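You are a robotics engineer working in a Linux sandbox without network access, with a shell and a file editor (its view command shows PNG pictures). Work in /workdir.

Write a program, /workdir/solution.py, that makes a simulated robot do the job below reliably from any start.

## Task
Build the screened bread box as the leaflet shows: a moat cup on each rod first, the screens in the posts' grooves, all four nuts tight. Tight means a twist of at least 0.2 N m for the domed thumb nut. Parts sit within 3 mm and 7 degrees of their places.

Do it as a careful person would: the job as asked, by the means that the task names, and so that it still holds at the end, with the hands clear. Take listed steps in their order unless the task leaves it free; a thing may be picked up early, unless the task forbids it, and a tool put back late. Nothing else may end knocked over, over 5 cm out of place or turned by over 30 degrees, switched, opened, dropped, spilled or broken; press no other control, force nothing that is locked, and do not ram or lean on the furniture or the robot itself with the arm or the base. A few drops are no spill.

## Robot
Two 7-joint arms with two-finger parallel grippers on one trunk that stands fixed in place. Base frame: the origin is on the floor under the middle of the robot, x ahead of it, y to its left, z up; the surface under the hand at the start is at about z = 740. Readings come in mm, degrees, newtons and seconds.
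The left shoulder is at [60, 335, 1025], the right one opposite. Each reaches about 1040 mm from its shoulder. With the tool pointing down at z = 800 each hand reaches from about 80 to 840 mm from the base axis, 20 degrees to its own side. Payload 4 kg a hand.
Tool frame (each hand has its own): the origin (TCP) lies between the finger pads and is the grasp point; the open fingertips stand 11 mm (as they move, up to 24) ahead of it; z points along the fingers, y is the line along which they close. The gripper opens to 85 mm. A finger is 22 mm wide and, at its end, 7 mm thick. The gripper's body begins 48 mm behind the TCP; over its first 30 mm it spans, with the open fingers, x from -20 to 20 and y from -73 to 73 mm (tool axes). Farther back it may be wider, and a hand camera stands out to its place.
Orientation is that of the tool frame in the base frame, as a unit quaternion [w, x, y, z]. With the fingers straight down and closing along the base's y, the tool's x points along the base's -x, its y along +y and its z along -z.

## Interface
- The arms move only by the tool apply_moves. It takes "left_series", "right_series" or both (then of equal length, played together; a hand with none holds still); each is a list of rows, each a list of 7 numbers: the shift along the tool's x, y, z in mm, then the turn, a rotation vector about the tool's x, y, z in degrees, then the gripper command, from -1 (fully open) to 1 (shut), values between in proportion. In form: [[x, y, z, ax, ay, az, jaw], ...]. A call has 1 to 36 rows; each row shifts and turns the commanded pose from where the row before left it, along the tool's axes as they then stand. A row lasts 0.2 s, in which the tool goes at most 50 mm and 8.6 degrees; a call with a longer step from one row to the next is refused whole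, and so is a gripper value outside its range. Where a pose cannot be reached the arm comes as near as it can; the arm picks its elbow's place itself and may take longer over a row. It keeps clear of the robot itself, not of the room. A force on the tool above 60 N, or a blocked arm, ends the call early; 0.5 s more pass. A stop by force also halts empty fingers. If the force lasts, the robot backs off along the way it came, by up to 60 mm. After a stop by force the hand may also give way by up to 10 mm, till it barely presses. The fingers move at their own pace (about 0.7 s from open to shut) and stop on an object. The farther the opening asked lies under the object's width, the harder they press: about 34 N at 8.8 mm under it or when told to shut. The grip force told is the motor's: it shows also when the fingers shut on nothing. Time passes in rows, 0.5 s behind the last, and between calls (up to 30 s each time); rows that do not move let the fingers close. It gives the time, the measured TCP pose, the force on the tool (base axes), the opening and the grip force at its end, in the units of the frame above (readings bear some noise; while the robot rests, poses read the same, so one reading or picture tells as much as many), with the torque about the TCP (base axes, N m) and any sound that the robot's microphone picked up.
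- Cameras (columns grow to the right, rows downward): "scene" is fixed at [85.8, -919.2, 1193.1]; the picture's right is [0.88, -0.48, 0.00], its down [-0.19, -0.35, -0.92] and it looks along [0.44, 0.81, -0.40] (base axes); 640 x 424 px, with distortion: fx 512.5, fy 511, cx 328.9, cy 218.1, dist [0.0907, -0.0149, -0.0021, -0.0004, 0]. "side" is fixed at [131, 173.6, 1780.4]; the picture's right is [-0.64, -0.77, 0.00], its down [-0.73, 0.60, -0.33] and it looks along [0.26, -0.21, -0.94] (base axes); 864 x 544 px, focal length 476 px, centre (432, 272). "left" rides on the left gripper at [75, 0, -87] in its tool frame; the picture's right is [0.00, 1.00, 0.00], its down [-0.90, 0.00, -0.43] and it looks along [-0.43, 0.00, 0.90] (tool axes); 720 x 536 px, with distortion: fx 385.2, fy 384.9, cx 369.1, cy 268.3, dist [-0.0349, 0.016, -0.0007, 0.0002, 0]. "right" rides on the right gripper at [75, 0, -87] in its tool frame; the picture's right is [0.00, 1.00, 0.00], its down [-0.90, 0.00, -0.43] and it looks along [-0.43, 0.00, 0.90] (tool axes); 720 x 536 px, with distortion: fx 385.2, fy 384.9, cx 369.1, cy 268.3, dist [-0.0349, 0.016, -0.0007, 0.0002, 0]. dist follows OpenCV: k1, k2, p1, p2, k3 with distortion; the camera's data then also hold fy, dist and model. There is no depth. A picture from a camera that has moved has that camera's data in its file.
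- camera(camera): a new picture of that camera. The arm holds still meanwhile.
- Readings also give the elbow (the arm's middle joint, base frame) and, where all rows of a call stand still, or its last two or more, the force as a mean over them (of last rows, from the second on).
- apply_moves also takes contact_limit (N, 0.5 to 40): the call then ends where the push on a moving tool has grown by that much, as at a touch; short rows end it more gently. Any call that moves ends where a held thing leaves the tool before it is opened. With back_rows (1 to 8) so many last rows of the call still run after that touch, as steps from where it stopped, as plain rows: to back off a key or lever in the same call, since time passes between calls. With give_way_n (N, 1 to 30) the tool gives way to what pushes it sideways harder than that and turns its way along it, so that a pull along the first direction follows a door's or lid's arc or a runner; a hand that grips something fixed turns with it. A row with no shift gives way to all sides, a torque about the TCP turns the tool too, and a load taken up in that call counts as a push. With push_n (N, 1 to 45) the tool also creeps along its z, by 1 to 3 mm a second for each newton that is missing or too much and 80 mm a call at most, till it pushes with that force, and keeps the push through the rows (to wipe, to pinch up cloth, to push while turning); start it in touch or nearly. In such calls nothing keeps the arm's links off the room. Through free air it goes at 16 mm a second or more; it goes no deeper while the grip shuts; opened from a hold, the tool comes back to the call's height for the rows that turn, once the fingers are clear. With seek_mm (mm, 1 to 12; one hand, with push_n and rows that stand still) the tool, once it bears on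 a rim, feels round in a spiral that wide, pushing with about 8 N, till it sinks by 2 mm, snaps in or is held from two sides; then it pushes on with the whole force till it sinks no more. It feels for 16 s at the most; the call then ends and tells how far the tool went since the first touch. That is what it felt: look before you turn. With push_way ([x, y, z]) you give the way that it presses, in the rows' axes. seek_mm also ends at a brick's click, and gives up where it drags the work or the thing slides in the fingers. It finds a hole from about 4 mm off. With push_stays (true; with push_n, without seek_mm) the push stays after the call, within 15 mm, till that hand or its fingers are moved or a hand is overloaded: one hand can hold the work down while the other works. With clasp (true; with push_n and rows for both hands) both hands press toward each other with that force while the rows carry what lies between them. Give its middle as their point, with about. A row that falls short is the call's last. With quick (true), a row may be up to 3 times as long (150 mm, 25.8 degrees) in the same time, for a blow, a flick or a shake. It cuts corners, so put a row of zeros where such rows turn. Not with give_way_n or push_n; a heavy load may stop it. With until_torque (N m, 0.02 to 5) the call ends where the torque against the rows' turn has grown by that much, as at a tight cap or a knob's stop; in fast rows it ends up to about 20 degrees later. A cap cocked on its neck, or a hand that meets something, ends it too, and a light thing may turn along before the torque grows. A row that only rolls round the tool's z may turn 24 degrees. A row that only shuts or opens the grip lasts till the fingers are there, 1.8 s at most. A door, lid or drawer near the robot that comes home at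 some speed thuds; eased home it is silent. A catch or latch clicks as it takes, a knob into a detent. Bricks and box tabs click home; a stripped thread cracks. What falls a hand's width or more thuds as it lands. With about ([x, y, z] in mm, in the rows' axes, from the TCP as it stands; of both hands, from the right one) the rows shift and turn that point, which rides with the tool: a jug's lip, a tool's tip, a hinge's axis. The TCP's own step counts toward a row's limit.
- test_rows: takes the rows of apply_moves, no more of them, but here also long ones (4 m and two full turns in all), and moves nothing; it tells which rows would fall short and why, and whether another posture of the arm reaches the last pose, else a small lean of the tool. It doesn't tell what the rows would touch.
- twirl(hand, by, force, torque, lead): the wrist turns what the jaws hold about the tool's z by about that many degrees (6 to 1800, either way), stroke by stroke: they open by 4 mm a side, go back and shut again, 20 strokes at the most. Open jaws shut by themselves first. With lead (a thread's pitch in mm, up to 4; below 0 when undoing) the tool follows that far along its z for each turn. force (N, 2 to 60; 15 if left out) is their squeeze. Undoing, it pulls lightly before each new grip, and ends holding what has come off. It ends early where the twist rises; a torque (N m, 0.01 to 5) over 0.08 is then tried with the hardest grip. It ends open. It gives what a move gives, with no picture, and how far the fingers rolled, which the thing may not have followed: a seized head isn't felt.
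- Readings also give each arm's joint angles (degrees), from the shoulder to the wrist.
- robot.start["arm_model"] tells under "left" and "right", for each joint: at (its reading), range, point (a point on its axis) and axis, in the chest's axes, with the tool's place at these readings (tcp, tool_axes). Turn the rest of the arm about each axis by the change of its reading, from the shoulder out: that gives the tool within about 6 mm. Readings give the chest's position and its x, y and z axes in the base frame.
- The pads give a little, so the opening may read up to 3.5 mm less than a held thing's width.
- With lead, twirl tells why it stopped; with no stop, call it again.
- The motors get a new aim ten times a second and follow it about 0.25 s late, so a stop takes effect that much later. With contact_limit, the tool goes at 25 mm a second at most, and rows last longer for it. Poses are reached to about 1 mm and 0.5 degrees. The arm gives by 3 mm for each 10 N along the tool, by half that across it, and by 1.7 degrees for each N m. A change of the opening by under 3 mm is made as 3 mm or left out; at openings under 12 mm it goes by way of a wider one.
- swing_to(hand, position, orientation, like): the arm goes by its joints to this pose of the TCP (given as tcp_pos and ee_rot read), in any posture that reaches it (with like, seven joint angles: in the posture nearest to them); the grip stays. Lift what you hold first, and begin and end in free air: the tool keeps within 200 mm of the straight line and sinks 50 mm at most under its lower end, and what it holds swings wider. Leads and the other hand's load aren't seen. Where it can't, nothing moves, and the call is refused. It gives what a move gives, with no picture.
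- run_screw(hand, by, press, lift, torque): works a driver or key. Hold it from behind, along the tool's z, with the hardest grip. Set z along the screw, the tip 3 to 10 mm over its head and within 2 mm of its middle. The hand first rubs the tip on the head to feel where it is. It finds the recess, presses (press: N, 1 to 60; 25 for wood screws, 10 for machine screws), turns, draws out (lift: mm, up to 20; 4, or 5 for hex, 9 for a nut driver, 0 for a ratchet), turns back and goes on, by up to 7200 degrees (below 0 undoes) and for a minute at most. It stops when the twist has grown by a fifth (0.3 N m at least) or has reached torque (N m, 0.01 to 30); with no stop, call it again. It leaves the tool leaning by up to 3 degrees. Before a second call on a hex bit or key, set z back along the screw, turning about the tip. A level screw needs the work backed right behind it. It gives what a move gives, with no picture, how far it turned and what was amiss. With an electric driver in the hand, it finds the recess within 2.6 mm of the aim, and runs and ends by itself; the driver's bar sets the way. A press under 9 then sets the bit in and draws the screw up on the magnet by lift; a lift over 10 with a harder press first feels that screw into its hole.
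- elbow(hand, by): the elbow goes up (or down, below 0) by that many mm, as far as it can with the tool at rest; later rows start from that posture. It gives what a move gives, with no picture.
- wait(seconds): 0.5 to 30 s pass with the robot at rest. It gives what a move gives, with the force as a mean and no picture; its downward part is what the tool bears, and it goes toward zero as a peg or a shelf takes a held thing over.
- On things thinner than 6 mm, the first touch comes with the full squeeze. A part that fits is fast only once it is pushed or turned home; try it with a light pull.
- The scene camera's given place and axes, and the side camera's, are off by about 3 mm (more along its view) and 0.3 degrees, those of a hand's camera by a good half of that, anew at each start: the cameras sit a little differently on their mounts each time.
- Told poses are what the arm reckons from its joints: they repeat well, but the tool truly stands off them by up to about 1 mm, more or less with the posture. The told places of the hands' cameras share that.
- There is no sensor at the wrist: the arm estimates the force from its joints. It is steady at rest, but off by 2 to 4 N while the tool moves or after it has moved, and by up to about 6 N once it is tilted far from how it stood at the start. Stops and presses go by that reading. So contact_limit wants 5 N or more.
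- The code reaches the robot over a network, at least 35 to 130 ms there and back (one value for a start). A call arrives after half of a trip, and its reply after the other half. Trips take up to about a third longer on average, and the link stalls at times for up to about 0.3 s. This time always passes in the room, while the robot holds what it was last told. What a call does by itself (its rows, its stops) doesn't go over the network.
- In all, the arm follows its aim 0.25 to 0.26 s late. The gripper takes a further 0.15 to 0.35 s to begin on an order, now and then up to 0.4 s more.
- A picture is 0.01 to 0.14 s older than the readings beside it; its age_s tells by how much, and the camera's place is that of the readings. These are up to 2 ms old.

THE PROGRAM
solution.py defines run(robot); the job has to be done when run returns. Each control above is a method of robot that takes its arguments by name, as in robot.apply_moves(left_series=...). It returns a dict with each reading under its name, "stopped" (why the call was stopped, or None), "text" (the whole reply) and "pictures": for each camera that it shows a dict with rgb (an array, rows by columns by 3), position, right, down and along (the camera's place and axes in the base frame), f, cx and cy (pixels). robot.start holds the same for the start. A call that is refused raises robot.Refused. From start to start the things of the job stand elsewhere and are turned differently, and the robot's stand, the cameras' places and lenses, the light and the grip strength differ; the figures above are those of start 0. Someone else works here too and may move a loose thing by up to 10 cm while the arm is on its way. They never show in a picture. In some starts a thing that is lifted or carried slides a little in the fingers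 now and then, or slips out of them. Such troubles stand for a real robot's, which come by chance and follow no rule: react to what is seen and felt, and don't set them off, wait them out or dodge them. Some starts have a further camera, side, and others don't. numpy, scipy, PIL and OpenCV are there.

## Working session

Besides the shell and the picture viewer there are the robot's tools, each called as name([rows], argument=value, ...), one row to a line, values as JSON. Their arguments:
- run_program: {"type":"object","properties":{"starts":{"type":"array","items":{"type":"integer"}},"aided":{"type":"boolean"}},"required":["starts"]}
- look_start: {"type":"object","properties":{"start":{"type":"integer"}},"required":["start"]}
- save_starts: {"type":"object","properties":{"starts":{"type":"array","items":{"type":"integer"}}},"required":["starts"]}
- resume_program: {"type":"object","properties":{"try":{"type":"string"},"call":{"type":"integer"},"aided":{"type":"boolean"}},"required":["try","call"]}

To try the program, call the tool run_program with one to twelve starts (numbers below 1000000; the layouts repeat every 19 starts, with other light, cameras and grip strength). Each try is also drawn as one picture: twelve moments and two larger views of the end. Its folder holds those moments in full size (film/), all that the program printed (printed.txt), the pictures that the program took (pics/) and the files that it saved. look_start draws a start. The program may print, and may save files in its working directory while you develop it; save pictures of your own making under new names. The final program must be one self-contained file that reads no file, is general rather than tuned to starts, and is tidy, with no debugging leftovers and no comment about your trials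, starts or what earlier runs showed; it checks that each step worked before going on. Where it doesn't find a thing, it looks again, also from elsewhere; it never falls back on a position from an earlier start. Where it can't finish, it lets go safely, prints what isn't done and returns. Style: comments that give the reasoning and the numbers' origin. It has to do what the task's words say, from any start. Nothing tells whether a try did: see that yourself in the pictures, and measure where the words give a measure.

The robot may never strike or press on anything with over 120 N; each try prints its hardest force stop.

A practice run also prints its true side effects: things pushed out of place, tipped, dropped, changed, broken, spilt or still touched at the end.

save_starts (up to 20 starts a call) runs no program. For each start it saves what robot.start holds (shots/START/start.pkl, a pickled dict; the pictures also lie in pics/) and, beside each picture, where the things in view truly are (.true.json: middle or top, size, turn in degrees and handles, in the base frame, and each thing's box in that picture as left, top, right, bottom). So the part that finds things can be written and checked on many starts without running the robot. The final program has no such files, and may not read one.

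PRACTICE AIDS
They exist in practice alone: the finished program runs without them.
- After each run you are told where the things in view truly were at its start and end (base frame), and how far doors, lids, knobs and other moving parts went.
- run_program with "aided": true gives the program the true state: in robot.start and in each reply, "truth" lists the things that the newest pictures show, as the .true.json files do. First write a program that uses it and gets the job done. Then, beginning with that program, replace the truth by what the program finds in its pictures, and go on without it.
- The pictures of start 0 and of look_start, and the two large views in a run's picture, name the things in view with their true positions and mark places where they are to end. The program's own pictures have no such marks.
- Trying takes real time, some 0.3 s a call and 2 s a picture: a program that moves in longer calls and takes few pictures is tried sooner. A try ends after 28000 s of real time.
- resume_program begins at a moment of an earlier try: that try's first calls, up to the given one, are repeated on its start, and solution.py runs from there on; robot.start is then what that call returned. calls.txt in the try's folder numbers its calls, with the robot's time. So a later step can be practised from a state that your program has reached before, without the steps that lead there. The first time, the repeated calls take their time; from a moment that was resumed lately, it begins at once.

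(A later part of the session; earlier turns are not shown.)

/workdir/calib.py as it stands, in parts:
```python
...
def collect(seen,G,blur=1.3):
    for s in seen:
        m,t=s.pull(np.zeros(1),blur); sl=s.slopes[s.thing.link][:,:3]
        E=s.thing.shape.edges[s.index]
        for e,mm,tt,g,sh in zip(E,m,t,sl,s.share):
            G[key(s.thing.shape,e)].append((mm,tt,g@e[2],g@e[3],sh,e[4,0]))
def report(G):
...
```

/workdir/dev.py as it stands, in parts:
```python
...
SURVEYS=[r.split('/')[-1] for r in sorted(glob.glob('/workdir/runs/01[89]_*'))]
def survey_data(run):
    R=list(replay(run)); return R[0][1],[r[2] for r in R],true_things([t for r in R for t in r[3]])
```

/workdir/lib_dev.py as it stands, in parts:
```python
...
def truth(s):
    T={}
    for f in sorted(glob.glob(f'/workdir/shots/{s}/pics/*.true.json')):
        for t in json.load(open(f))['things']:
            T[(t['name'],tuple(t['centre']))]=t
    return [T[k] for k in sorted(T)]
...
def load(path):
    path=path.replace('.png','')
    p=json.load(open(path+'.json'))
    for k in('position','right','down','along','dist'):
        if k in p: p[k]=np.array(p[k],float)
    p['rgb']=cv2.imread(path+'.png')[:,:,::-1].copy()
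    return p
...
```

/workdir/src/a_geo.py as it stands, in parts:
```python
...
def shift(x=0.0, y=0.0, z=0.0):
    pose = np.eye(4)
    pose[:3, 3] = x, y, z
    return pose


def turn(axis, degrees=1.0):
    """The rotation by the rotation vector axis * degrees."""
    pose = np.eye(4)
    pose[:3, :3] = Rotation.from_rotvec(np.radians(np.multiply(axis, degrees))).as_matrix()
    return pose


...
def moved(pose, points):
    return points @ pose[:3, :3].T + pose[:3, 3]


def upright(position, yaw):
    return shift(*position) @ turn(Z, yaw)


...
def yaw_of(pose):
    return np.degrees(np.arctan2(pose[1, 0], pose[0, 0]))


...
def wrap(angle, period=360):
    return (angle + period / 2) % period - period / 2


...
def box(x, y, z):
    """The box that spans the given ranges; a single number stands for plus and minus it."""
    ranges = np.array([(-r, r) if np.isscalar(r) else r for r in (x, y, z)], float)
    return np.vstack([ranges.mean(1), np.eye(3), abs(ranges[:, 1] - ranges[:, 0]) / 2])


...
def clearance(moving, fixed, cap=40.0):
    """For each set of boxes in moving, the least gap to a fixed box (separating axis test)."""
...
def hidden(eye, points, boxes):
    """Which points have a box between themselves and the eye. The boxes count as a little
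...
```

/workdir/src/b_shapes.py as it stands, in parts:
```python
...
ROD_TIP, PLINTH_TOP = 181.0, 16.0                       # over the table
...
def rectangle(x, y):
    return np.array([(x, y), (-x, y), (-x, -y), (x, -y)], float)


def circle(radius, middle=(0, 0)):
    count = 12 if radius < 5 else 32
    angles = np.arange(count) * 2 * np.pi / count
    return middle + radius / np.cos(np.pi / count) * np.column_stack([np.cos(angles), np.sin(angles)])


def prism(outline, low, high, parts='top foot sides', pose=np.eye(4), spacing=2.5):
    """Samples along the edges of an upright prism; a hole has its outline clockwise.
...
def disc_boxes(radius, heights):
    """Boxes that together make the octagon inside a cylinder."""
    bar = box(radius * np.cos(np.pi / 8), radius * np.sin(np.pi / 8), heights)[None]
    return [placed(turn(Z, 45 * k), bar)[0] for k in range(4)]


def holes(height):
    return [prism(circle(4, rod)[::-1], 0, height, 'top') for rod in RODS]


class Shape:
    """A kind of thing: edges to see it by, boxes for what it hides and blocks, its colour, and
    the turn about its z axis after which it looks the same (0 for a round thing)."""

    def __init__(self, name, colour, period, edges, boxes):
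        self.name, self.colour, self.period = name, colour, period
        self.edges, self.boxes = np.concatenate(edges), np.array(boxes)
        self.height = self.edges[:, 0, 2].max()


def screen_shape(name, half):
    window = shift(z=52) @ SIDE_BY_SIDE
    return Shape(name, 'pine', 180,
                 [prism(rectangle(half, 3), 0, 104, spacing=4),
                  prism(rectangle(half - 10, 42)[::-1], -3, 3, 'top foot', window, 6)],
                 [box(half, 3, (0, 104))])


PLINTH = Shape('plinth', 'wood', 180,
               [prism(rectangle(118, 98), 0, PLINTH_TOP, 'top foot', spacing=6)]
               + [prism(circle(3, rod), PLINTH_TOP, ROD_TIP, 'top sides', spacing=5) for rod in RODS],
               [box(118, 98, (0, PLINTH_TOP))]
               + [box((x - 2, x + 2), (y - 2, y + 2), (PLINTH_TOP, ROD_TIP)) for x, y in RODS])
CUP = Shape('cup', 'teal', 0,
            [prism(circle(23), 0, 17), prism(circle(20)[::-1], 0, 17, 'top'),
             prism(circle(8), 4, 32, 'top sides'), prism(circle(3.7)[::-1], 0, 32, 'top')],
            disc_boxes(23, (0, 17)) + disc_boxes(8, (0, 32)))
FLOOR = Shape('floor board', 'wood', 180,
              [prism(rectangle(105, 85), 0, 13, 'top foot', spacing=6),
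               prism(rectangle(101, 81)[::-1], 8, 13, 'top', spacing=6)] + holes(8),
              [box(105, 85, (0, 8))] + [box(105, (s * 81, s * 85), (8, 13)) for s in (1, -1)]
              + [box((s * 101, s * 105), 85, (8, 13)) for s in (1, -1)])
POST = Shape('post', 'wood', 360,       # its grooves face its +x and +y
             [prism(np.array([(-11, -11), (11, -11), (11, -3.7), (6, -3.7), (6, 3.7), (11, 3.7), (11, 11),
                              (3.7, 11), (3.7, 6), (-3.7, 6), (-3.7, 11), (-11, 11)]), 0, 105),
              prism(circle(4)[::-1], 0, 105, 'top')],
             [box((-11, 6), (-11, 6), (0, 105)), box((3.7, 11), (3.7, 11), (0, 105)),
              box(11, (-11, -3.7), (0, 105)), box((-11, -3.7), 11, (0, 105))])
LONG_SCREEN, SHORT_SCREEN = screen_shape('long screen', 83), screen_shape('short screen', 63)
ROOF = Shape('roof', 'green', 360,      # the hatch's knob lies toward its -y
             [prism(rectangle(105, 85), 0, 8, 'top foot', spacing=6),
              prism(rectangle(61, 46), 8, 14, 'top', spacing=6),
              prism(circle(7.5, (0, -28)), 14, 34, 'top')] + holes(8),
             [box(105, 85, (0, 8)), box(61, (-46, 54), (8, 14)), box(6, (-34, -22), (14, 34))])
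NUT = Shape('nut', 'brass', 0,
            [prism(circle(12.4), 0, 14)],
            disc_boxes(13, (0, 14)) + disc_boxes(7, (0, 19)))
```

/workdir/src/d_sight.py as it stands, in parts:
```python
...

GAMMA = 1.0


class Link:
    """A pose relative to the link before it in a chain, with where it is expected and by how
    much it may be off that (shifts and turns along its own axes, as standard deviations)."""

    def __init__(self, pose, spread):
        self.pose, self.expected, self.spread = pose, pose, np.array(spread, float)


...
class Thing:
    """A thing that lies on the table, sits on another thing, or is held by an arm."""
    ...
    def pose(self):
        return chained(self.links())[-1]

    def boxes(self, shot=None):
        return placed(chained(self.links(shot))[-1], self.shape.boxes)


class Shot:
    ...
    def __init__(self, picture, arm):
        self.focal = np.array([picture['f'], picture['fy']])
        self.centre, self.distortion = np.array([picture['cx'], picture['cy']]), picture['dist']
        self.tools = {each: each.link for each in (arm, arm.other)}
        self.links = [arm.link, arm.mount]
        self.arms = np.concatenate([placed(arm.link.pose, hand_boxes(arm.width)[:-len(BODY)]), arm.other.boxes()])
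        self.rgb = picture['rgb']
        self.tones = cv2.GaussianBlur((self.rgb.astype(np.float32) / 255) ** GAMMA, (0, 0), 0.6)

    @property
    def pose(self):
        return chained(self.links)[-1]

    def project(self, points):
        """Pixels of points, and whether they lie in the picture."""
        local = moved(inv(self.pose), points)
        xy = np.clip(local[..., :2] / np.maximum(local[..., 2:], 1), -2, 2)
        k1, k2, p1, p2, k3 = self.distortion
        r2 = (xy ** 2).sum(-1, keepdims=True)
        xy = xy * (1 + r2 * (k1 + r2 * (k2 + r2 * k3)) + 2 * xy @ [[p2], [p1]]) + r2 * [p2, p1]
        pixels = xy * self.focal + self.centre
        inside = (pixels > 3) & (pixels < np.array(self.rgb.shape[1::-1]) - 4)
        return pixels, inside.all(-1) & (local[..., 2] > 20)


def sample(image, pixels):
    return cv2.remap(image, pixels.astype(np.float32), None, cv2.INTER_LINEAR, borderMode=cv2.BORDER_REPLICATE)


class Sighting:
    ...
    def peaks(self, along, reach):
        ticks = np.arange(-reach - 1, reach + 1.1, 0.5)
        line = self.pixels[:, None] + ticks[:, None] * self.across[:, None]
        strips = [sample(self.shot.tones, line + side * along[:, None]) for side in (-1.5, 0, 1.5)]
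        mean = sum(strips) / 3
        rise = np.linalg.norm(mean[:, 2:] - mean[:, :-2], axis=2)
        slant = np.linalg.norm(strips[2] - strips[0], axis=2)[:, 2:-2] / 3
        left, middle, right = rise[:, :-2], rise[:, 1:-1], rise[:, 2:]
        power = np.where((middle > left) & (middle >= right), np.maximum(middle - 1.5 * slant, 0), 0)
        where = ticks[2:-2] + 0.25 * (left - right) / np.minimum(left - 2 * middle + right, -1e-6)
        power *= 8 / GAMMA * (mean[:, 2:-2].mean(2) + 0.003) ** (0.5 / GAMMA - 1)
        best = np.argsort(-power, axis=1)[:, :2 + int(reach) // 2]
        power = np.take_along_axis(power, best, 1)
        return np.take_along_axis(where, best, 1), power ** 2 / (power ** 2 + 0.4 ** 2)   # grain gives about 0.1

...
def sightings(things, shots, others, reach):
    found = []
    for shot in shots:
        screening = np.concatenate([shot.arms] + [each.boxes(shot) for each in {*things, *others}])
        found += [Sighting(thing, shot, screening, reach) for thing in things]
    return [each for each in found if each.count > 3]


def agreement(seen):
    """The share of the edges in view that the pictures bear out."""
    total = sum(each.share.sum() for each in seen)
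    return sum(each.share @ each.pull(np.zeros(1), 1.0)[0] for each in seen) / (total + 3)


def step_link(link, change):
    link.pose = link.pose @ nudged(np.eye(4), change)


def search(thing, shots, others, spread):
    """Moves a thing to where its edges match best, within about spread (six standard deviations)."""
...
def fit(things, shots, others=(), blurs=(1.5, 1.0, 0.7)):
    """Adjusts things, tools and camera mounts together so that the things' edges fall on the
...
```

```bash
cd /workdir && python - <<'E'
s=open('src/d_sight.py').read()
s=s.replace("GAMMA = 1.0\n\n\n","")
s=s.replace('''        self.tones = cv2.GaussianBlur((self.rgb.astype(np.float32) / 255) ** GAMMA, (0, 0), 0.6)
''','''        # The lens blurs light, not pixel values: only with the gamma undone do edges lie true.
        self.light = cv2.GaussianBlur((self.rgb.astype(np.float32) / 255) ** 2.2, (0, 0), 0.6)
''').replace("self.shot.tones","self.shot.light")
s=s.replace("        power *= 8 / GAMMA * (mean[:, 2:-2].mean(2) + 0.003) ** (0.5 / GAMMA - 1)\n","        power *= 9 * (mean[:, 2:-2].mean(2) + 0.003) ** -0.75       # so that edges in shade count alike\n")
s=s.replace("power ** 2 / (power ** 2 + 0.4 ** 2)   # grain gives about 0.1","power ** 2 / (power ** 2 + 1)   # grain gives about 0.25")
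open('src/d_sight.py','w').write(s)
s=open('src/b_shapes.py').read()
s=s.replace("prism(rectangle(118, 98), 0, PLINTH_TOP, 'top foot', spacing=6)","prism(rectangle(117.7, 97.7), 0.6, 15.3, 'top foot', spacing=6)")
s=s.replace("prism(circle(3, rod), PLINTH_TOP, ROD_TIP, 'top sides', spacing=5)","prism(circle(2.8, rod), PLINTH_TOP, 180.5, 'top sides', spacing=5)")
s=s.replace("[box(118, 98, (0, PLINTH_TOP))]","[box(117.7, 97.7, (0.6, 15.3))]")
s=s.replace("[prism(circle(23), 0, 17), prism(circle(20)[::-1], 0, 17, 'top'),","[prism(circle(22.75), 0, 16.5), prism(circle(20)[::-1], 0, 16.5, 'top'),")
s=s.replace("prism(circle(8), 4, 32, 'top sides'), prism(circle(3.7)[::-1], 0, 32, 'top')]","prism(circle(7.85), 4, 32.2, 'top sides'), prism(circle(3.5)[::-1], 0, 32.2, 'top')]")
s=s.replace("disc_boxes(23, (0, 17)) + disc_boxes(8, (0, 32))","disc_boxes(22.7, (0, 16.5)) + disc_boxes(7.8, (0, 32))")
s=s.replace("prism(circle(4, rod)[::-1]","prism(circle(3.8, rod)[::-1]").replace("prism(circle(4)[::-1], 0, 105","prism(circle(3.75)[::-1], 0, 105")
s=s.replace("[prism(rectangle(105, 85), 0, 13, 'top foot', spacing=6),","[prism(rectangle(105, 85), 0.1, 12.7, 'top foot', spacing=6),").replace("prism(rectangle(101, 81)[::-1], 8, 13, 'top'","prism(rectangle(101.5, 81.5)[::-1], 8, 12.7, 'top'")
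s=s.replace("[box(105, (s * 81, s * 85), (8, 13)) for s in (1, -1)]","[box(105, (s * 81.5, s * 85), (8, 12.7)) for s in (1, -1)]").replace("[box((s * 101, s * 105), 85, (8, 13))","[box((s * 101.5, s * 105), 85, (8, 12.7))")
s=s.replace("[prism(rectangle(105, 85), 0, 8, 'top foot', spacing=6),","[prism(rectangle(105.3, 85.3), 0, 8, 'top foot', spacing=6),").replace("prism(rectangle(61, 46), 8, 14","prism(rectangle(60.8, 45.8), 8, 14").replace("prism(circle(7.5, (0, -28)), 14, 34, 'top')","prism(circle(7.1, (0, -28)), 14, 32, 'top')").replace("box(6, (-34, -22), (14, 34))","box(5, (-33, -23), (14, 32))")
s=s.replace("window = shift(z=52)","window = shift(z=51.7)").replace("rectangle(half - 10, 42)","rectangle(half - 10.6, 41.6)")
s=s.replace("[prism(circle(12.4), 0, 14)]","[prism(circle(12.3), 0, 14.3)]").replace("disc_boxes(13, (0, 14))","disc_boxes(12.3, (0, 14))")
open('src/b_shapes.py','w').write(s)
E
cat > t.py <<'E'
from calib import *
C=defaultdict(list);G=defaultdict(list); F={}
PTS={CUP:[(21.5*np.cos(a),21.5*np.sin(a),16.5) for a in np.arange(8)*.785]+[(13*np.cos(a),13*np.sin(a),16.6) for a in np.arange(8)*.785],
 NUT:[(x,y,19.5) for x in(-5,0,5) for y in(-5,0,5)],POST:[(-7,y,105) for y in(-7,0,7)]+[(0,-7,105),(7,-7,105),(7.5,7.5,105)],
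 FLOOR:[(x,y,8) for x in(-80,-30,30,80) for y in(-60,0,60)],PLINTH:[(x,y,16) for x in(-80,-30,30,80) for y in(-60,0,60)],
 ROOF:[(x,y,8) for x in(-80,80) for y in(-50,0,50)],LONG_SCREEN:[(x,0,104) for x in(-60,-20,20,60)]}
for run in SURVEYS:
    arms,shots,T=survey_data(run)
    seen=fit(T,shots,blurs=(4,2.5,1.5,1,.7)); collect(sightings(T,shots,[],5),G)
    F[run]=([(t.shape.name,t.pose) for t in T],[s.pose for s in shots])
    for s in shots:
        hsv=cv2.cvtColor(s.rgb.astype(np.float32)/255,cv2.COLOR_RGB2HSV)
        scr=np.concatenate([s.arms]+[t.boxes() for t in T])
        for t in T:
            for nm,P in [(t.shape.name,PTS.get(t.shape))]+([('table',[(x,y,0) for x in(-130,130) for y in(-60,0,60)])] if t.shape is PLINTH else []):
                if P is None: continue
                P=moved(t.pose,np.array(P,float)); px,ok=s.project(P); ok&=~hidden(s.pose[:3,3],P,scr)
                for u,v in px[ok].round().astype(int): C[nm].append(hsv[v,u])
for k,v in C.items():
    v=np.array(v); print(k,len(v),*[np.percentile(v[:,i],[2,10,50,90,98]) for i in range(3)])
pickle.dump(F,open('fits.pkl','wb'))
report({k:v for k,v in G.items() if k[0] in('plinth','cup','nut')})
print(np.mean([p[2,3] for r in F for n,p in F[r][0] if n=='plinth']))
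E
python t.py | sed 's/np.float64//g'
```

```text
plinth 1943 [16.67 19.53 21.97 24.19 26.  ] [0.23 0.35 0.51 0.58 0.62] [0.36 0.41 0.51 0.62 0.7 ]
table 741 [ 52.37  76.88  98.57 120.   132.  ] [0.11 0.13 0.16 0.21 0.27] [0.24 0.33 0.51 0.62 0.7 ]
floor board 1383 [18.55 20.32 22.26 24.21 25.28] [0.35 0.43 0.54 0.61 0.65] [0.3  0.37 0.47 0.56 0.63]
long screen 644 [30.31 31.72 33.82 35.48 36.12] [0.4  0.43 0.48 0.51 0.54] [0.54 0.65 0.8  0.91 0.98]
roof 669 [113.08 133.04 151.76 162.5  166.56] [0.1  0.15 0.22 0.26 0.28] [0.29 0.32 0.4  0.48 0.56]
cup 5171 [132.   181.62 188.92 193.75 197.86] [0.02 0.21 0.46 0.77 0.92] [0.13 0.21 0.53 0.8  1.  ]
nut 997 [35.37 36.92 39.73 47.08 60.  ] [0.21 0.37 0.68 0.75 0.78] [0.32 0.38 0.57 0.92 1.  ]
post 1896 [13.7  18.69 21.54 24.13 25.98] [0.14 0.26 0.48 0.56 0.59] [0.42 0.48 0.6  0.74 0.87]
('cup', 'r', 0, 'r', (22.7), 'side') 760 match 0.63 d [-0.18] px 0.16
('cup', 'r', 0, 'r', (22.8), 'side') 4174 match 0.61 d [-0.16] px 0.17
('cup', 'r', 0, 'r', (7.8), 'side') 4073 match 0.71 d [-0.08] px 0.16
('cup', 'z', (0.0), 'r', (22.7), '') 1567 match 0.62 d [ 0.24 -0.01] px 0.17
('cup', 'z', (0.0), 'r', (22.8), '') 9691 match 0.61 d [ 0.42 -0.08] px 0.18
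('cup', 'z', (16.5), 'r', (-20.0), '') 21772 match 0.90 d [-0.23  0.02] px 0.10
('cup', 'z', (16.5), 'r', (22.7), '') 2795 match 0.77 d [-0.15 -0.06] px 0.13
('cup', 'z', (16.5), 'r', (22.8), '') 18970 match 0.75 d [-0.13 -0.05] px 0.13
('cup', 'z', (32.2), 'r', (-3.5), '') 3911 match 0.96 d [0.11 0.06] px 0.08
('cup', 'z', (32.2), 'r', (7.8), '') 10442 match 0.90 d [0.12 0.04] px 0.09
('nut', 'r', 0, 'r', (12.3), 'side') 1327 match 0.61 d [0.2] px 0.30
('nut', 'z', (0.0), 'r', (12.3), '') 1767 match 0.38 d [-0.06 -0.31] px 0.43
('nut', 'z', (14.3), 'r', (12.3), '') 3541 match 0.59 d [ 0.13 -0.2 ] px 0.34
('plinth', 'r', 0, 'r', (2.8), 'side') 29579 match 0.82 d [-0.01] px 0.15
('plinth', 'z', (-0.6), 'x', (117.7), '') 2830 match 0.61 d [-0.78 -0.32] px 0.19
('plinth', 'z', (-0.6), 'y', (97.7), '') 3291 match 0.71 d [-0.62 -0.3 ] px 0.19
('plinth', 'z', (15.3), 'x', (117.7), '') 8880 match 0.75 d [-0.16 -0.1 ] px 0.22
('plinth', 'z', (15.3), 'y', (97.7), '') 11518 match 0.75 d [-0.13 -0.09] px 0.22
('plinth', 'z', (180.5), 'r', (2.8), '') 3391 match 0.47 d [ 0.   -0.12] px 0.33
740.1846439445306
```

```bash
cd /workdir && python - <<'E'
from lib_dev import *
from collections import defaultdict
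np.set_printoptions(linewidth=200,suppress=True)
for s in range(19):
    T=truth(s); D=defaultdict(list)
    for t in T: D[t['name'].split()[-1] if 'board' not in t['name'] else t['name'].split()[1]].append((*map(int,t['centre'][:2]),int(t['yaw'])))
    print(s,'P',D['plinth'][0],'F',D['floor'][0],'R',D['roof'][0],'S',D['screen'][0],D['screen'][-1][:2],'C',[c[:2] for c in D['cup']],'Po',[c[:2] for c in D['post']])
E
```

```text
0 P (510, -40, -90) F (541, 231, -94) R (501, -295, -81) S (350, 254, -105) (317, 263) C [(285, -281), (293, -211), (300, -391), (355, -477)] Po [(315, -335), (354, -276), (371, -141), (504, -446)]
1 P (503, -88, -100) F (516, 186, -88) R (528, -383, -104) S (339, 203, -94) (305, 205) C [(266, -343), (279, -257), (280, -526), (304, -418)] Po [(274, -175), (368, -345), (390, -279), (391, -507)]
2 P (536, -7, -91) F (578, 238, -87) R (555, -268, -93) S (395, 320, -57) (366, 302) C [(321, -106), (331, -298), (340, -426), (355, -196)] Po [(400, -356), (414, -233), (419, -192), (434, -310)]
3 P (571, -56, -91) F (579, 235, -79) R (590, -305, -86) S (391, 270, -89) (357, 270) C [(319, -391), (359, -296), (399, -157), (519, -466)] Po [(336, -167), (424, -276), (432, -417), (468, -277)]
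4 P (616, 0, 178) F (644, 240, -93) R (621, -239, -95) S (453, 293, -88) (419, 292) C [(392, -220), (394, -305), (411, -417), (421, -109)] Po [(462, -244), (465, -189), (473, -306), (559, -398)]
5 P (481, 4, -88) F (520, 293, -93) R (509, -278, -85) S (344, 324, -89) (310, 323) C [(276, -106), (280, -268), (305, -190), (352, -430)] Po [(291, -325), (337, -127), (352, -289), (367, -238)]
6 P (549, -41, -99) F (604, 227, -87) R (589, -325, -92) S (390, 258, -73) (357, 249) C [(311, -462), (328, -361), (341, -258), (354, -163)] Po [(408, -284), (429, -465), (466, -239), (468, -305)]
7 P (571, 53, 179) F (574, 319, -92) R (584, -201, -87) S (392, 316, -102) (359, 323) C [(344, -112), (359, -284), (361, -181), (497, -392)] Po [(324, -27), (425, -124), (456, -332), (458, -218)]
8 P (605, 60, -88) F (636, 353, -78) R (597, -220, -83) S (443, 334, -91) (409, 335) C [(369, 8), (377, -240), (392, -134), (429, -387)] Po [(448, -87), (459, -230), (464, -150), (587, -371)]
9 P (532, -6, -92) F (594, 305, -87) R (560, -270, -82) S (404, 295, -112) (373, 308) C [(324, -383), (331, -133), (339, -202), (354, -291)] Po [(403, -186), (407, -411), (412, -247), (429, -298)]
10 P (532, 83, -179) F (568, 313, -93) R (547, -191, -88) S (400, 287, -92) (366, 289) C [(322, -268), (338, -74), (364, -154), (393, -381)] Po [(397, -244), (421, -148), (449, -53), (494, -331)]
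11 P (475, 10, -90) F (534, 267, -88) R (511, -253, -98) S (339, 264, -83) (305, 260) C [(273, -195), (285, -338), (291, -266), (313, -31)] Po [(315, -121), (353, -184), (357, -272), (368, -384)]
12 P (662, -1, -90) F (718, 251, -92) R (694, -249, -89) S (543, 262, -83) (510, 258) C [(495, -185), (499, -396), (508, -96), (510, -312)] Po [(568, -231), (570, -300), (577, -153), (591, -386)]
13 P (546, 1, -88) F (588, 294, -83) R (556, -250, -86) S (379, 301, -92) (345, 302) C [(323, -234), (343, -319), (360, -140), (543, -425)] Po [(383, -55), (406, -311), (431, -255), (471, -409)]
14 P (556, -53, 166) F (555, 203, -91) R (566, -349, -77) S (383, 255, -80) (349, 249) C [(317, -115), (340, -480), (342, -406), (356, -285)] Po [(358, -199), (381, -344), (387, -144), (425, -296)]
15 P (510, 10, -76) F (542, 303, -84) R (517, -281, -99) S (357, 298, -91) (323, 299) C [(263, -150), (311, -313), (311, -233), (362, -458)] Po [(312, -85), (351, -383), (369, -293), (379, -179)]
16 P (600, -98, 2) F (633, 162, -95) R (609, -372, -103) S (454, 205, -103) (421, 212) C [(368, -257), (384, -162), (413, -355), (415, -476)] Po [(405, -414), (424, -279), (440, -228), (445, -414)]
17 P (601, 2, -86) F (646, 287, -88) R (606, -270, -100) S (445, 279, -80) (412, 273) C [(378, -295), (389, -215), (428, -426), (430, -71)] Po [(453, -186), (455, -355), (455, -254), (462, -306)]
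18 P (434, -51, -91) F (540, 225, -104) R (501, -318, -81) S (360, 262, -92) (326, 264) C [(265, -498), (268, -289), (284, -215), (288, -376)] Po [(320, -305), (347, -413), (357, -206), (360, -261)]
```

```bash
cd /workdir && python - <<'E'
s=open('src/b_shapes.py').read()
s=s.replace("prism(rectangle(117.7, 97.7), 0.6, 15.3,","prism(rectangle(117.5, 97.5), 1.2, 15.3,").replace("[box(117.7, 97.7, (0.6, 15.3))]","[box(117.5, 97.5, (1.2, 15.3))]")
old=s[s.index("class Shape:"):s.index("def screen_shape")]
new='''class Shape:
    """A kind of thing: the edges to measure it by, boxes for what it hides and blocks, and the
    turn about its z axis after which it looks the same (0 for a round thing). It is first
    spotted by a patch of colour: (colour, half length, half width, height) of a top face."""

    def __init__(self, name, period, patch, edges, boxes):
        self.name, self.period, self.patch = name, period, patch
        self.edges, self.boxes = np.concatenate(edges), np.array(boxes)
        self.height = (self.boxes[:, 0, 2] + self.boxes[:, 4, 2]).max()


'''
s=s.replace(old,new)
s=s.replace("Shape(name, 'pine', 180,","Shape(name, 180, ('pine', half, 3, 104),")
s=s.replace("Shape('plinth', 'wood', 180,","Shape('plinth', 180, ('wood', 118, 98, PLINTH_TOP),")
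s=s.replace("Shape('cup', 'teal', 0,","Shape('cup', 0, ('teal', 23, 23, 16),")
s=s.replace("Shape('floor board', 'wood', 180,","Shape('floor board', 180, ('wood', 105, 85, 12),")
s=s.replace("Shape('post', 'wood', 360,  ","Shape('post', 360, ('wood', 11, 11, 105),")
s=s.replace("Shape('roof', 'green', 360,   ","Shape('roof', 360, ('wood', 61, 46, 14),")
s=s.replace("Shape('nut', 'brass', 0,","Shape('nut', 0, ('brass', 12.5, 12.5, 14),")
open('src/b_shapes.py','w').write(s)
s=open('src/d_sight.py').read()
s=s.replace('''def sample(image''','''    def colour_at(self, colour, points):
        """For a grid of points: whether the picture has the colour there, and whether it shows them."""
        hue, saturation, value = self.hsv.transpose(2, 0, 1)
        (low, high), (pale, deep), dark = COLOURS[colour]
        mask = (hue > low) & (hue < high) & (saturation >= pale) & (saturation <= deep) & (value > dark)
        pixels, inside = self.project(points)
        coarse = points[::6, ::6]
        free = ~hidden(self.pose[:3, 3], coarse.reshape(-1, 3), self.arms).reshape(coarse.shape[:2])
        shown = inside & free.repeat(6, 0).repeat(6, 1)[:len(points), :points.shape[1]]
        return sample(mask.astype(np.float32), pixels) * shown, shown


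def sample(image''').replace("(local[..., 2] > 20)\n\n\n    def colour_at","(local[..., 2] > 20)\n\n    def colour_at")
s=s.replace('''        self.rgb = picture['rgb']
''','''        self.rgb = picture['rgb']
        self.hsv = cv2.cvtColor(cv2.blur(self.rgb, (2, 2)).astype(np.float32) / 255, cv2.COLOR_RGB2HSV)
''').replace("cv2.blur(self.rgb, (2, 2))","cv2.GaussianBlur(self.rgb, (3, 3), 0)")
s=s.replace("class Link:",'''# Range of hue (degrees), range of saturation and least value, wide enough for the cameras' casts.
COLOURS = {'wood': ((8, 29), (0.22, 1), 0.1), 'pine': ((28, 41), (0.3, 0.62), 0.5),
           'brass': ((30, 70), (0.4, 1), 0.1), 'teal': ((172, 210), (0.2, 1), 0.05),
           'white': ((-1, 361), (0, 0.2), 0.5)}


class Link:''')
s+='''

# ------------------------------------------------------------------ finding things

def colour_map(colour, z, shots, middle, reach, step):
    """A level grid, and the share of the shots that have the colour at each of its points.
    The shots agree only on what truly lies at that height."""
    xs, ys = (np.arange(m - r, m + r, step) for m, r in zip(middle, np.broadcast_to(reach, 2)))
    grid = np.stack(np.meshgrid(xs, ys, [z], indexing='ij'), -1)[:, :, 0]
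    votes, views = np.sum([shot.colour_at(colour, grid) for shot in shots], 0, dtype=np.float32)
    return grid, votes / (views + 0.5)


def spot(shape, foot, shots, middle, reach, count):
    """The likeliest rough poses of an upright thing, by its patch of colour, with their scores."""
    colour, length, width, height = shape.patch
    step, band = (3, 12) if width > 30 else (1.5, 5)
    grid, shares = colour_map(colour, foot + height, shots, middle, np.add(reach, length), step)
    ticks = np.arange(-(length * 1.5 + band) // step, (length * 1.5 + band) // step + 2) * step
    x, y = np.meshgrid(ticks - ticks.mean(), ticks - ticks.mean(), indexing='ij')
    yaws = np.arange(0, 90 if length == width else 180, min(100 / length, 10)) if shape.period else [0]
    best, turned = np.full((2, *shares.shape), -1, np.float32)
    for yaw in yaws:
        c, s = np.cos(np.radians(yaw)), np.sin(np.radians(yaw))
        out = np.maximum(abs(c * x + s * y) - length, abs(c * y - s * x) - width) if shape.period \\
            else np.hypot(x, y) - length
        inner, outer = (out < 0) & (out > -2 * band), (out > 0) & (out < band)
        score = cv2.filter2D(shares, -1, inner / inner.sum() - outer / outer.sum(), borderType=cv2.BORDER_CONSTANT)
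        turned[score > best], best = yaw, np.maximum(best, score)
    found = []
    for _ in range(count):
        peak = np.unravel_index(best.argmax(), best.shape)
        found.append((upright(grid[peak] - height * Z, turned[peak]), best[peak]))
        best[np.linalg.norm(grid - grid[peak], axis=2) < max(0.8 * width, 12)] = -1
    return found


def resting(shape):
    """The spread of a thing that stands on a level support."""
    return [20, 20, 0.3, 0.1, 0.1, 10 if shape.period else 0.01]


def find(shape, foot, shots, others, middle, reach, count=1):
    """Up to count things of a shape that stand at the height foot, away from the others."""
    _, length, width, _ = shape.patch
    rough = np.array([2.5, 2.5, 0.1, 0.01, 0.01, min(100 / length, 8) if shape.period else 0.01])
    ranked = []
    for pose, colour in spot(shape, foot, shots, middle, reach, 2 * count + 4):
        for extra in range(0, shape.period or 1, 90 if length == width else 180) if colour > 0.1 else ():
            thing = Thing(shape, pose @ turn(Z, extra), resting(shape))
            if clearance(thing.boxes()[None], solid(others))[0] > -4:
                search(thing, shots, others, rough)
                edges = agreement(sightings([thing], shots, others, 3))
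                ranked.append((edges + 0.3 * colour, edges, thing))
                if DEBUG: print(shape.name, thing.pose[:2, 3], round(yaw_of(thing.pose)), '%.2f %.2f' % (colour, edges))
    found = []
    for _, edges, thing in sorted(ranked, key=lambda entry: -entry[0]):
        if edges > 0.3 and len(found) < count and clearance(thing.boxes()[None], solid(found))[0] > -2:
            thing.link.expected = thing.link.pose
            found.append(thing)
    return found


def solid(things, shot=None):
    return np.concatenate([np.empty((0, 5, 3))] + [thing.boxes(shot) for thing in things])
DEBUG = False
'''
s=s.replace("np.concatenate([shot.arms] + [each.boxes(shot) for each in {*things, *others}])","np.concatenate([shot.arms, solid({*things, *others}, shot)])")
open('src/d_sight.py','w').write(s)
E
cat > t.py <<'E'
import dev
from dev import *
F=pickle.load(open('fits.pkl','rb'))
for run in [SURVEYS[int(a)] for a in sys.argv[1:]] or SURVEYS:
    dev.DEBUG=len(sys.argv)==2
    arms,shots,T=survey_data(run)
    t0=time.time(); found=[]
    M,R=(500,0),(280,600)
    for sh,foot in (PLINTH,740),(FLOOR,762),(ROOF,762):
        found+=find(sh,foot,shots,found,M,R)
    fit(found,shots,blurs=(4,2.5,1.5,1))
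    for sh,foot,n in (LONG_SCREEN,746,2),(SHORT_SCREEN,746,2),(POST,740,4),(CUP,740,4),(NUT,740,4):
        found+=find(sh,foot,shots,found,M,R,n)
    seen=fit(found,shots)
    bad=[]
    for t in T:
        c=[f for f in found if f.shape is t.shape and np.linalg.norm(f.pose[:2,3]-t.true[:2,3])<3.5 and (not t.shape.period or abs(wrap(yaw_of(f.pose)-yaw_of(t.true),t.shape.period))<3)]
        if not c: bad.append((t.shape.name,t.true[:2,3]))
    print(run,len(found),'%.0fs'%(time.time()-t0),bad,'nuts',[tuple(f.pose[:2,3].round().astype(int).tolist()) for f in found if f.shape is NUT],'min agr %.2f'%min(agreement([s for s in seen if s.thing is f]) for f in found),flush=True)
E
python t.py 0
```

```text
plinth [503.64 -89.04] 80 0.79 0.42
plinth [511.47 185.31] 91 0.51 0.15
plinth [519.18  -4.54] 80 0.32 0.12
plinth [ 491.36 -163.33] 80 0.30 0.12
plinth [521.7   78.97] 88 0.28 0.15
plinth [ 581.84 -103.04] 80 0.25 0.10
floor board [516.15 185.98] 92 0.81 0.49
floor board [513.72 256.48] 92 0.33 0.20
floor board [ 482.26 -416.93] 77 0.25 0.15
floor board [ 477.33 -345.11] 166 0.24 0.16
roof [ 527.8  -383.37] 76 0.83 0.38
roof [ 527.81 -383.28] -104 0.83 0.41
roof [ 553.59 -619.97] -1 0.45 0.09
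roof [ 554.57 -619.78] 179 0.45 0.09
long screen [373.78 200.61] 86 0.75 0.60
long screen [374.3  210.75] 86 0.69 0.49
long screen [340.   202.76] 86 0.69 0.51
long screen [340.01 202.94] 86 0.68 0.51
long screen [373.05 190.31] 86 0.67 0.47
long screen [375.18 224.29] 87 0.65 0.44
long screen [372.09 175.99] 86 0.65 0.40
long screen [340.75 213.57] 87 0.63 0.38
short screen [306.25 205.26] 86 0.70 0.61
short screen [305.6  195.28] 86 0.68 0.43
post [ 389.42 -279.5 ] 72 0.52 0.64
post [ 389.4  -279.52] 162 0.52 0.59
post [ 389.43 -279.57] -108 0.52 0.48
post [ 389.45 -279.55] -18 0.52 0.54
post [ 390.04 -506.64] 85 0.49 0.39
post [ 390.07 -506.65] 175 0.49 0.68
post [ 390.23 -506.62] -95 0.49 0.69
post [ 390.19 -506.59] -5 0.49 0.41
post [ 273.56 -174.81] 27 0.47 0.52
post [ 273.42 -174.72] 118 0.47 0.51
post [ 273.28 -174.94] -152 0.47 0.63
post [ 273.4  -174.98] -63 0.47 0.61
post [ 296.71 -542.44] 5 0.43 0.10
post [ 296.6  -542.68] 93 0.43 0.12
post [ 295.41 -545.62] -175 0.43 0.07
post [ 294.65 -545.65] -88 0.43 0.06
post [ 367.69 -345.12] 3 0.40 0.57
post [ 367.58 -345.06] 93 0.40 0.57
post [ 367.65 -345.19] -177 0.40 0.51
post [ 367.84 -345.2 ] -87 0.40 0.53
post [324.92 198.93] 84 0.38 0.10
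post [324.95 199.36] 176 0.38 0.13
post [324.73 199.55] -94 0.38 0.12
post [317.5  197.03] -4 0.38 0.09
post [ 766.18 -601.16] -2 0.36 0.05
post [ 766.38 -601.  ] 86 0.36 0.06
post [ 765.85 -599.72] 179 0.36 0.05
post [ 765.96 -600.64] -90 0.36 0.04
post [ 394.65 -583.91] 4 0.33 0.07
post [ 395.03 -583.89] 94 0.33 0.08
post [ 393.08 -583.97] -176 0.33 0.08
post [ 394.16 -583.97] -86 0.33 0.07
post [ 309.31 -542.81] -1 0.32 0.10
post [ 309.34 -542.85] 89 0.32 0.11
post [ 309.25 -543.01] 179 0.32 0.13
post [ 309.26 -542.76] -91 0.32 0.11
post [ 371.44 -542.92] 89 0.31 0.13
post [ 366.61 -544.07] -170 0.31 0.11
post [ 364.85 -544.54] -90 0.31 0.15
post [ 372.   -540.38] 0 0.31 0.13
post [ 339.97 -542.21] 7 0.30 0.04
post [ 339.6  -542.54] 95 0.30 0.05
post [ 340.02 -541.45] -172 0.30 0.05
post [ 340.23 -541.41] -81 0.30 0.04
post [318.27 208.61] -2 0.28 0.11
post [318.48 209.19] 87 0.28 0.10
post [324.92 209.15] 173 0.28 0.11
post [322.38 208.48] -92 0.28 0.15
cup [ 279.05 -256.61] 0 0.64 0.66
cup [ 265.53 -343.11] 0 0.60 0.68
cup [ 303.67 -418.05] 0 0.58 0.70
cup [ 279.61 -525.82] 0 0.48 0.65
cup [ 307.61 -401.52] 0 0.14 0.18
cup [ 284.07 -241.92] 0 0.14 0.14
cup [ 272.41 -329.86] 0 0.13 0.15
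nut [325.95   1.22] 0 0.69 0.49
nut [265.84 -27.42] 0 0.64 0.43
nut [ 315.57 -101.46] 0 0.63 0.47
nut [264.59  49.71] 0 0.61 0.43
nut [220.79 226.49] 0 0.31 0.18
nut [252.95 216.84] 0 0.30 0.15
nut [ 386.83 -531.19] 0 0.26 0.59
018_start20 18 29s [('post', array([ 273., -175.])), ('post', array([ 391., -507.])), ('short screen', array([271., 207.]))] nuts [(326, 1), (387, -533), (316, -101), (266, -27)] min agr 0.43
```

```bash
cd /workdir && python - <<'E'
s=open('src/d_sight.py').read()
old=s[s.index("def spot("):s.index("def resting")]
new='''def spot(shape, foot, shots, middle, reach, count):
    """The likeliest rough poses of an upright thing, by its patch of colour, with their scores."""
    colour, length, width, height = shape.patch
    step, band = (3, 12) if width > 30 else (1.5, 5)
    grid, shares = colour_map(colour, foot + height, shots, middle, np.add(reach, length), step)

    def outside(x, y, yaw):
        c, s = np.cos(np.radians(yaw)), np.sin(np.radians(yaw))
        square = np.maximum(abs(c * x + s * y) - length, abs(c * y - s * x) - width)
        return square if shape.period else np.hypot(x, y) - length

    half = int((1.5 * length + band) / step)
    x, y = np.mgrid[-half:half + 1, -half:half + 1] * step
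    best, yaws = np.full((2, *shares.shape), -1, np.float32)
    for yaw in np.arange(0, 90 if length == width else 180, min(100 / length, 10)) if shape.period else [0]:
        out = outside(x, y, yaw)
        inner, outer = (out < 0) & (out > -2 * band), (out > 0) & (out < band)
        score = cv2.filter2D(shares, -1, inner / inner.sum() - outer / outer.sum(), borderType=cv2.BORDER_CONSTANT)
        yaws[score > best], best = yaw, np.maximum(best, score)
    found = []
    while len(found) < count and best.max() > 0.15:
        peak = np.unravel_index(best.argmax(), best.shape)
        found.append((upright(grid[peak] - height * Z, yaws[peak]), best[peak]))
        best[outside(*(grid - grid[peak])[..., :2].transpose(2, 0, 1), yaws[peak]) < 6] = -1
    return found


'''
s=s.replace(old,new)
old=s[s.index("def find("):s.index("def solid")]
new='''def find(shape, foot, shots, others, middle, reach, count=1):
    """Up to count things of a shape that stand at the height foot, away from the others."""
    _, length, width, _ = shape.patch
    rough = np.array([2.5, 2.5, 0.1, 0.01, 0.01, min(100 / length, 8) if shape.period else 0.01])
    ranked = []
    for pose, colour in spot(shape, foot, shots, middle, reach, 2 * count + 6):
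        for extra in range(0, shape.period or 1, 90 if length == width else 180):
            thing = Thing(shape, pose @ turn(Z, extra), resting(shape))
            if clearance(thing.boxes()[None], solid(others))[0] < -4:
                break
            search(thing, shots, others, rough)
            seen = sightings([thing], shots, others, 3)
            if DEBUG: print(shape.name, thing.pose[:2, 3], round(yaw_of(thing.pose)), '%.2f %.2f %.0f' % (colour, agreement(seen), evidence(seen)))
            if agreement(seen) < 0.27:
                break
            ranked.append((colour * evidence(seen), thing))
    found = []
    for _, thing in sorted(ranked, key=lambda entry: -entry[0]):
        if len(found) < count and clearance(thing.boxes()[None], solid(found))[0] > -2:
            thing.link.expected = thing.link.pose
            found.append(thing)
    return found


'''
s=s.replace(old,new)
s=s.replace('''def step_link''','''def evidence(seen):
    """How many edge samples are borne out, beyond the quarter that would be by chance."""
    return (agreement(seen) - 0.25) * sum(each.share.sum() for each in seen)


def step_link''')
open('src/d_sight.py','w').write(s)
E
python t.py 0 | grep -E "^(post|nut|018|roof)" | awk '$(NF-1)>0.25'; (python t.py 1 2 3 4 5 6 7 8 & python t.py 9 10 11 12 13 14 15 16; wait)
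```

```text
roof [ 527.8  -383.37] 76 0.83 0.38 125
roof [ 527.81 -383.28] -104 0.83 0.41 151
post [ 389.42 -279.5 ] 72 0.52 0.64 267
post [ 389.4  -279.52] 162 0.52 0.59 203
post [ 389.43 -279.57] -108 0.52 0.48 136
post [ 389.45 -279.55] -18 0.52 0.54 199
post [ 390.04 -506.64] 85 0.49 0.39 27
post [ 390.07 -506.65] 175 0.49 0.68 52
post [ 390.23 -506.62] -95 0.49 0.69 60
post [ 390.19 -506.59] -5 0.49 0.41 35
post [ 273.56 -174.81] 27 0.47 0.52 127
post [ 273.42 -174.72] 118 0.47 0.51 84
post [ 273.28 -174.94] -152 0.47 0.63 110
post [ 273.4  -174.98] -63 0.47 0.61 156
post [ 367.69 -345.12] 3 0.40 0.57 187
post [ 367.58 -345.06] 93 0.40 0.57 142
post [ 367.65 -345.19] -177 0.40 0.51 97
post [ 367.84 -345.2 ] -87 0.40 0.53 147
nut [325.95   1.22] 0 0.69 0.49 75
nut [265.84 -27.42] 0 0.64 0.43 29
nut [ 315.57 -101.46] 0 0.63 0.47 40
nut [264.59  49.71] 0 0.61 0.43 27
nut [219.92 225.94] 0 0.31 0.31 0
nut [ 386.83 -531.19] 0 0.26 0.59 5
nut [234.81 180.07] 0 0.21 0.47 1
018_start20 19 29s [('post', array([ 391., -507.]))] nuts [(326, 1), (316, -101), (266, -27), (265, 49)] min agr 0.43
018_start30 19 37s [] nuts [(605, 13), (302, 51), (249, 43), (247, -75)] min agr 0.33
018_start21 19 39s [] nuts [(391, 9), (324, -14), (382, 71), (341, 156)] min agr 0.48
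018_start22 19 33s [] nuts [(388, 5), (329, -26), (405, -47), (398, 89)] min agr 0.49
019_start23 19 35s [] nuts [(422, -35), (458, 132), (369, 68), (346, -21)] min agr 0.37
018_start24 19 34s [] nuts [(405, 178), (314, 46), (276, -23), (272, 149)] min agr 0.41
019_start31 19 36s [] nuts [(504, -10), (463, 108), (519, 97), (443, 155)] min agr 0.44
018_start25 19 33s [] nuts [(387, -10), (357, 86), (351, -83), (450, 133)] min agr 0.52
019_start33 19 33s [] nuts [(370, -12), (337, 37), (284, 37), (336, 147)] min agr 0.39
018_start26 19 33s [] nuts [(376, -4), (302, 67), (388, 70), (408, 124)] min agr 0.45
019_start34 19 32s [] nuts [(355, 118), (282, 127), (269, 187), (264, -39)] min agr 0.43
019_start35 19 32s [] nuts [(431, 27), (395, -41), (478, 67), (393, 97)] min agr 0.46
018_start27 19 35s [] nuts [(455, -33), (433, 209), (432, 140), (360, 140)] min agr 0.53
018_start28 19 33s [] nuts [(377, -31), (369, 46), (355, 113), (406, 159)] min agr 0.50
019_start36 19 35s [] nuts [(427, 17), (445, 74), (368, 125), (414, 431)] min agr 0.47
019_start37 19 35s [] nuts [(275, 31), (281, -145), (288, 164), (293, 373)] min agr 0.42
018_start29 19 40s [('long screen', array([434., 286.]))] nuts [(332, 29), (328, 84), (407, -61), (338, 183)] min agr 0.44
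```

```bash
cd /workdir && python t.py 8 | grep -E "screen"; python - <<'E'
from dev import *
arms,shots,T=survey_data(SURVEYS[8])
for t in T:
    if 'screen' in t.shape.name: print(t.shape.name,t.true[:3,3],yaw_of(t.true))
E
```

```text
long screen [402.19 288.59] 88 0.77 0.66 325
long screen [435.8  276.76] 88 0.72 0.52 218
long screen [367.48 279.56] 88 0.55 0.35 66
long screen [334.98 299.82] 88 0.55 0.33 44
long screen [399.73 200.93] 89 0.43 0.28 24
long screen [439.4  366.54] 88 0.38 0.34 55
long screen [406.22 379.72] 87 0.34 0.31 36
long screen [372.12 369.45] 87 0.29 0.20 -28
long screen [330.6  206.97] 87 0.28 0.18 -49
short screen [368.16 289.8 ] 88 0.72 0.62 158
short screen [334.55 291.  ] 88 0.68 0.53 125
short screen [366.07 216.81] 89 0.35 0.19 -30
short screen [334.14 222.5 ] 91 0.33 0.17 -41
018_start29 19 33s [('long screen', array([434., 286.]))] nuts [(332, 29), (328, 84), (407, -61), (338, 183)] min agr 0.44
long screen [434. 286. 746.] -92.0
long screen [400. 287. 746.] -92.0
short screen [366. 289. 746.] -92.0
short screen [332. 290. 746.] -92.0
```

```bash
cd /workdir && python - <<'E'
s=open('src/d_sight.py').read()
s=s.replace("rough = np.array([2.5, 2.5, 0.1,","rough = np.array([max(2.5, length / 12), 2.5, 0.1,")
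open('src/d_sight.py','w').write(s)
E
cat > t2.py <<'E'
from dev import *
out=[]
for run in SURVEYS[::2]:
    arms,shots,T=survey_data(run)
    g,m=colour_map('white',743,shots,(600,0),(400,700),5)
    im=cv2.cvtColor((m*255).astype(np.uint8),cv2.COLOR_GRAY2BGR)
    op=cv2.morphologyEx((m>.55).astype(np.uint8),cv2.MORPH_OPEN,np.ones((5,9),np.uint8))
    im[op>0,2]=255; im[op>0,0]=0
    out.append(cv2.resize(im[::-1,::-1],None,fx=2,fy=2))
cv2.imwrite('v1.png',np.vstack([np.hstack(out[i:i+3]) for i in(0,3,6)]))
E
python t2.py; python t.py 8 8 | tail -1
```

```text
018_start29 19 33s [] nuts [(332, 29), (328, 84), (407, -61), (338, 183)] min agr 0.44
```

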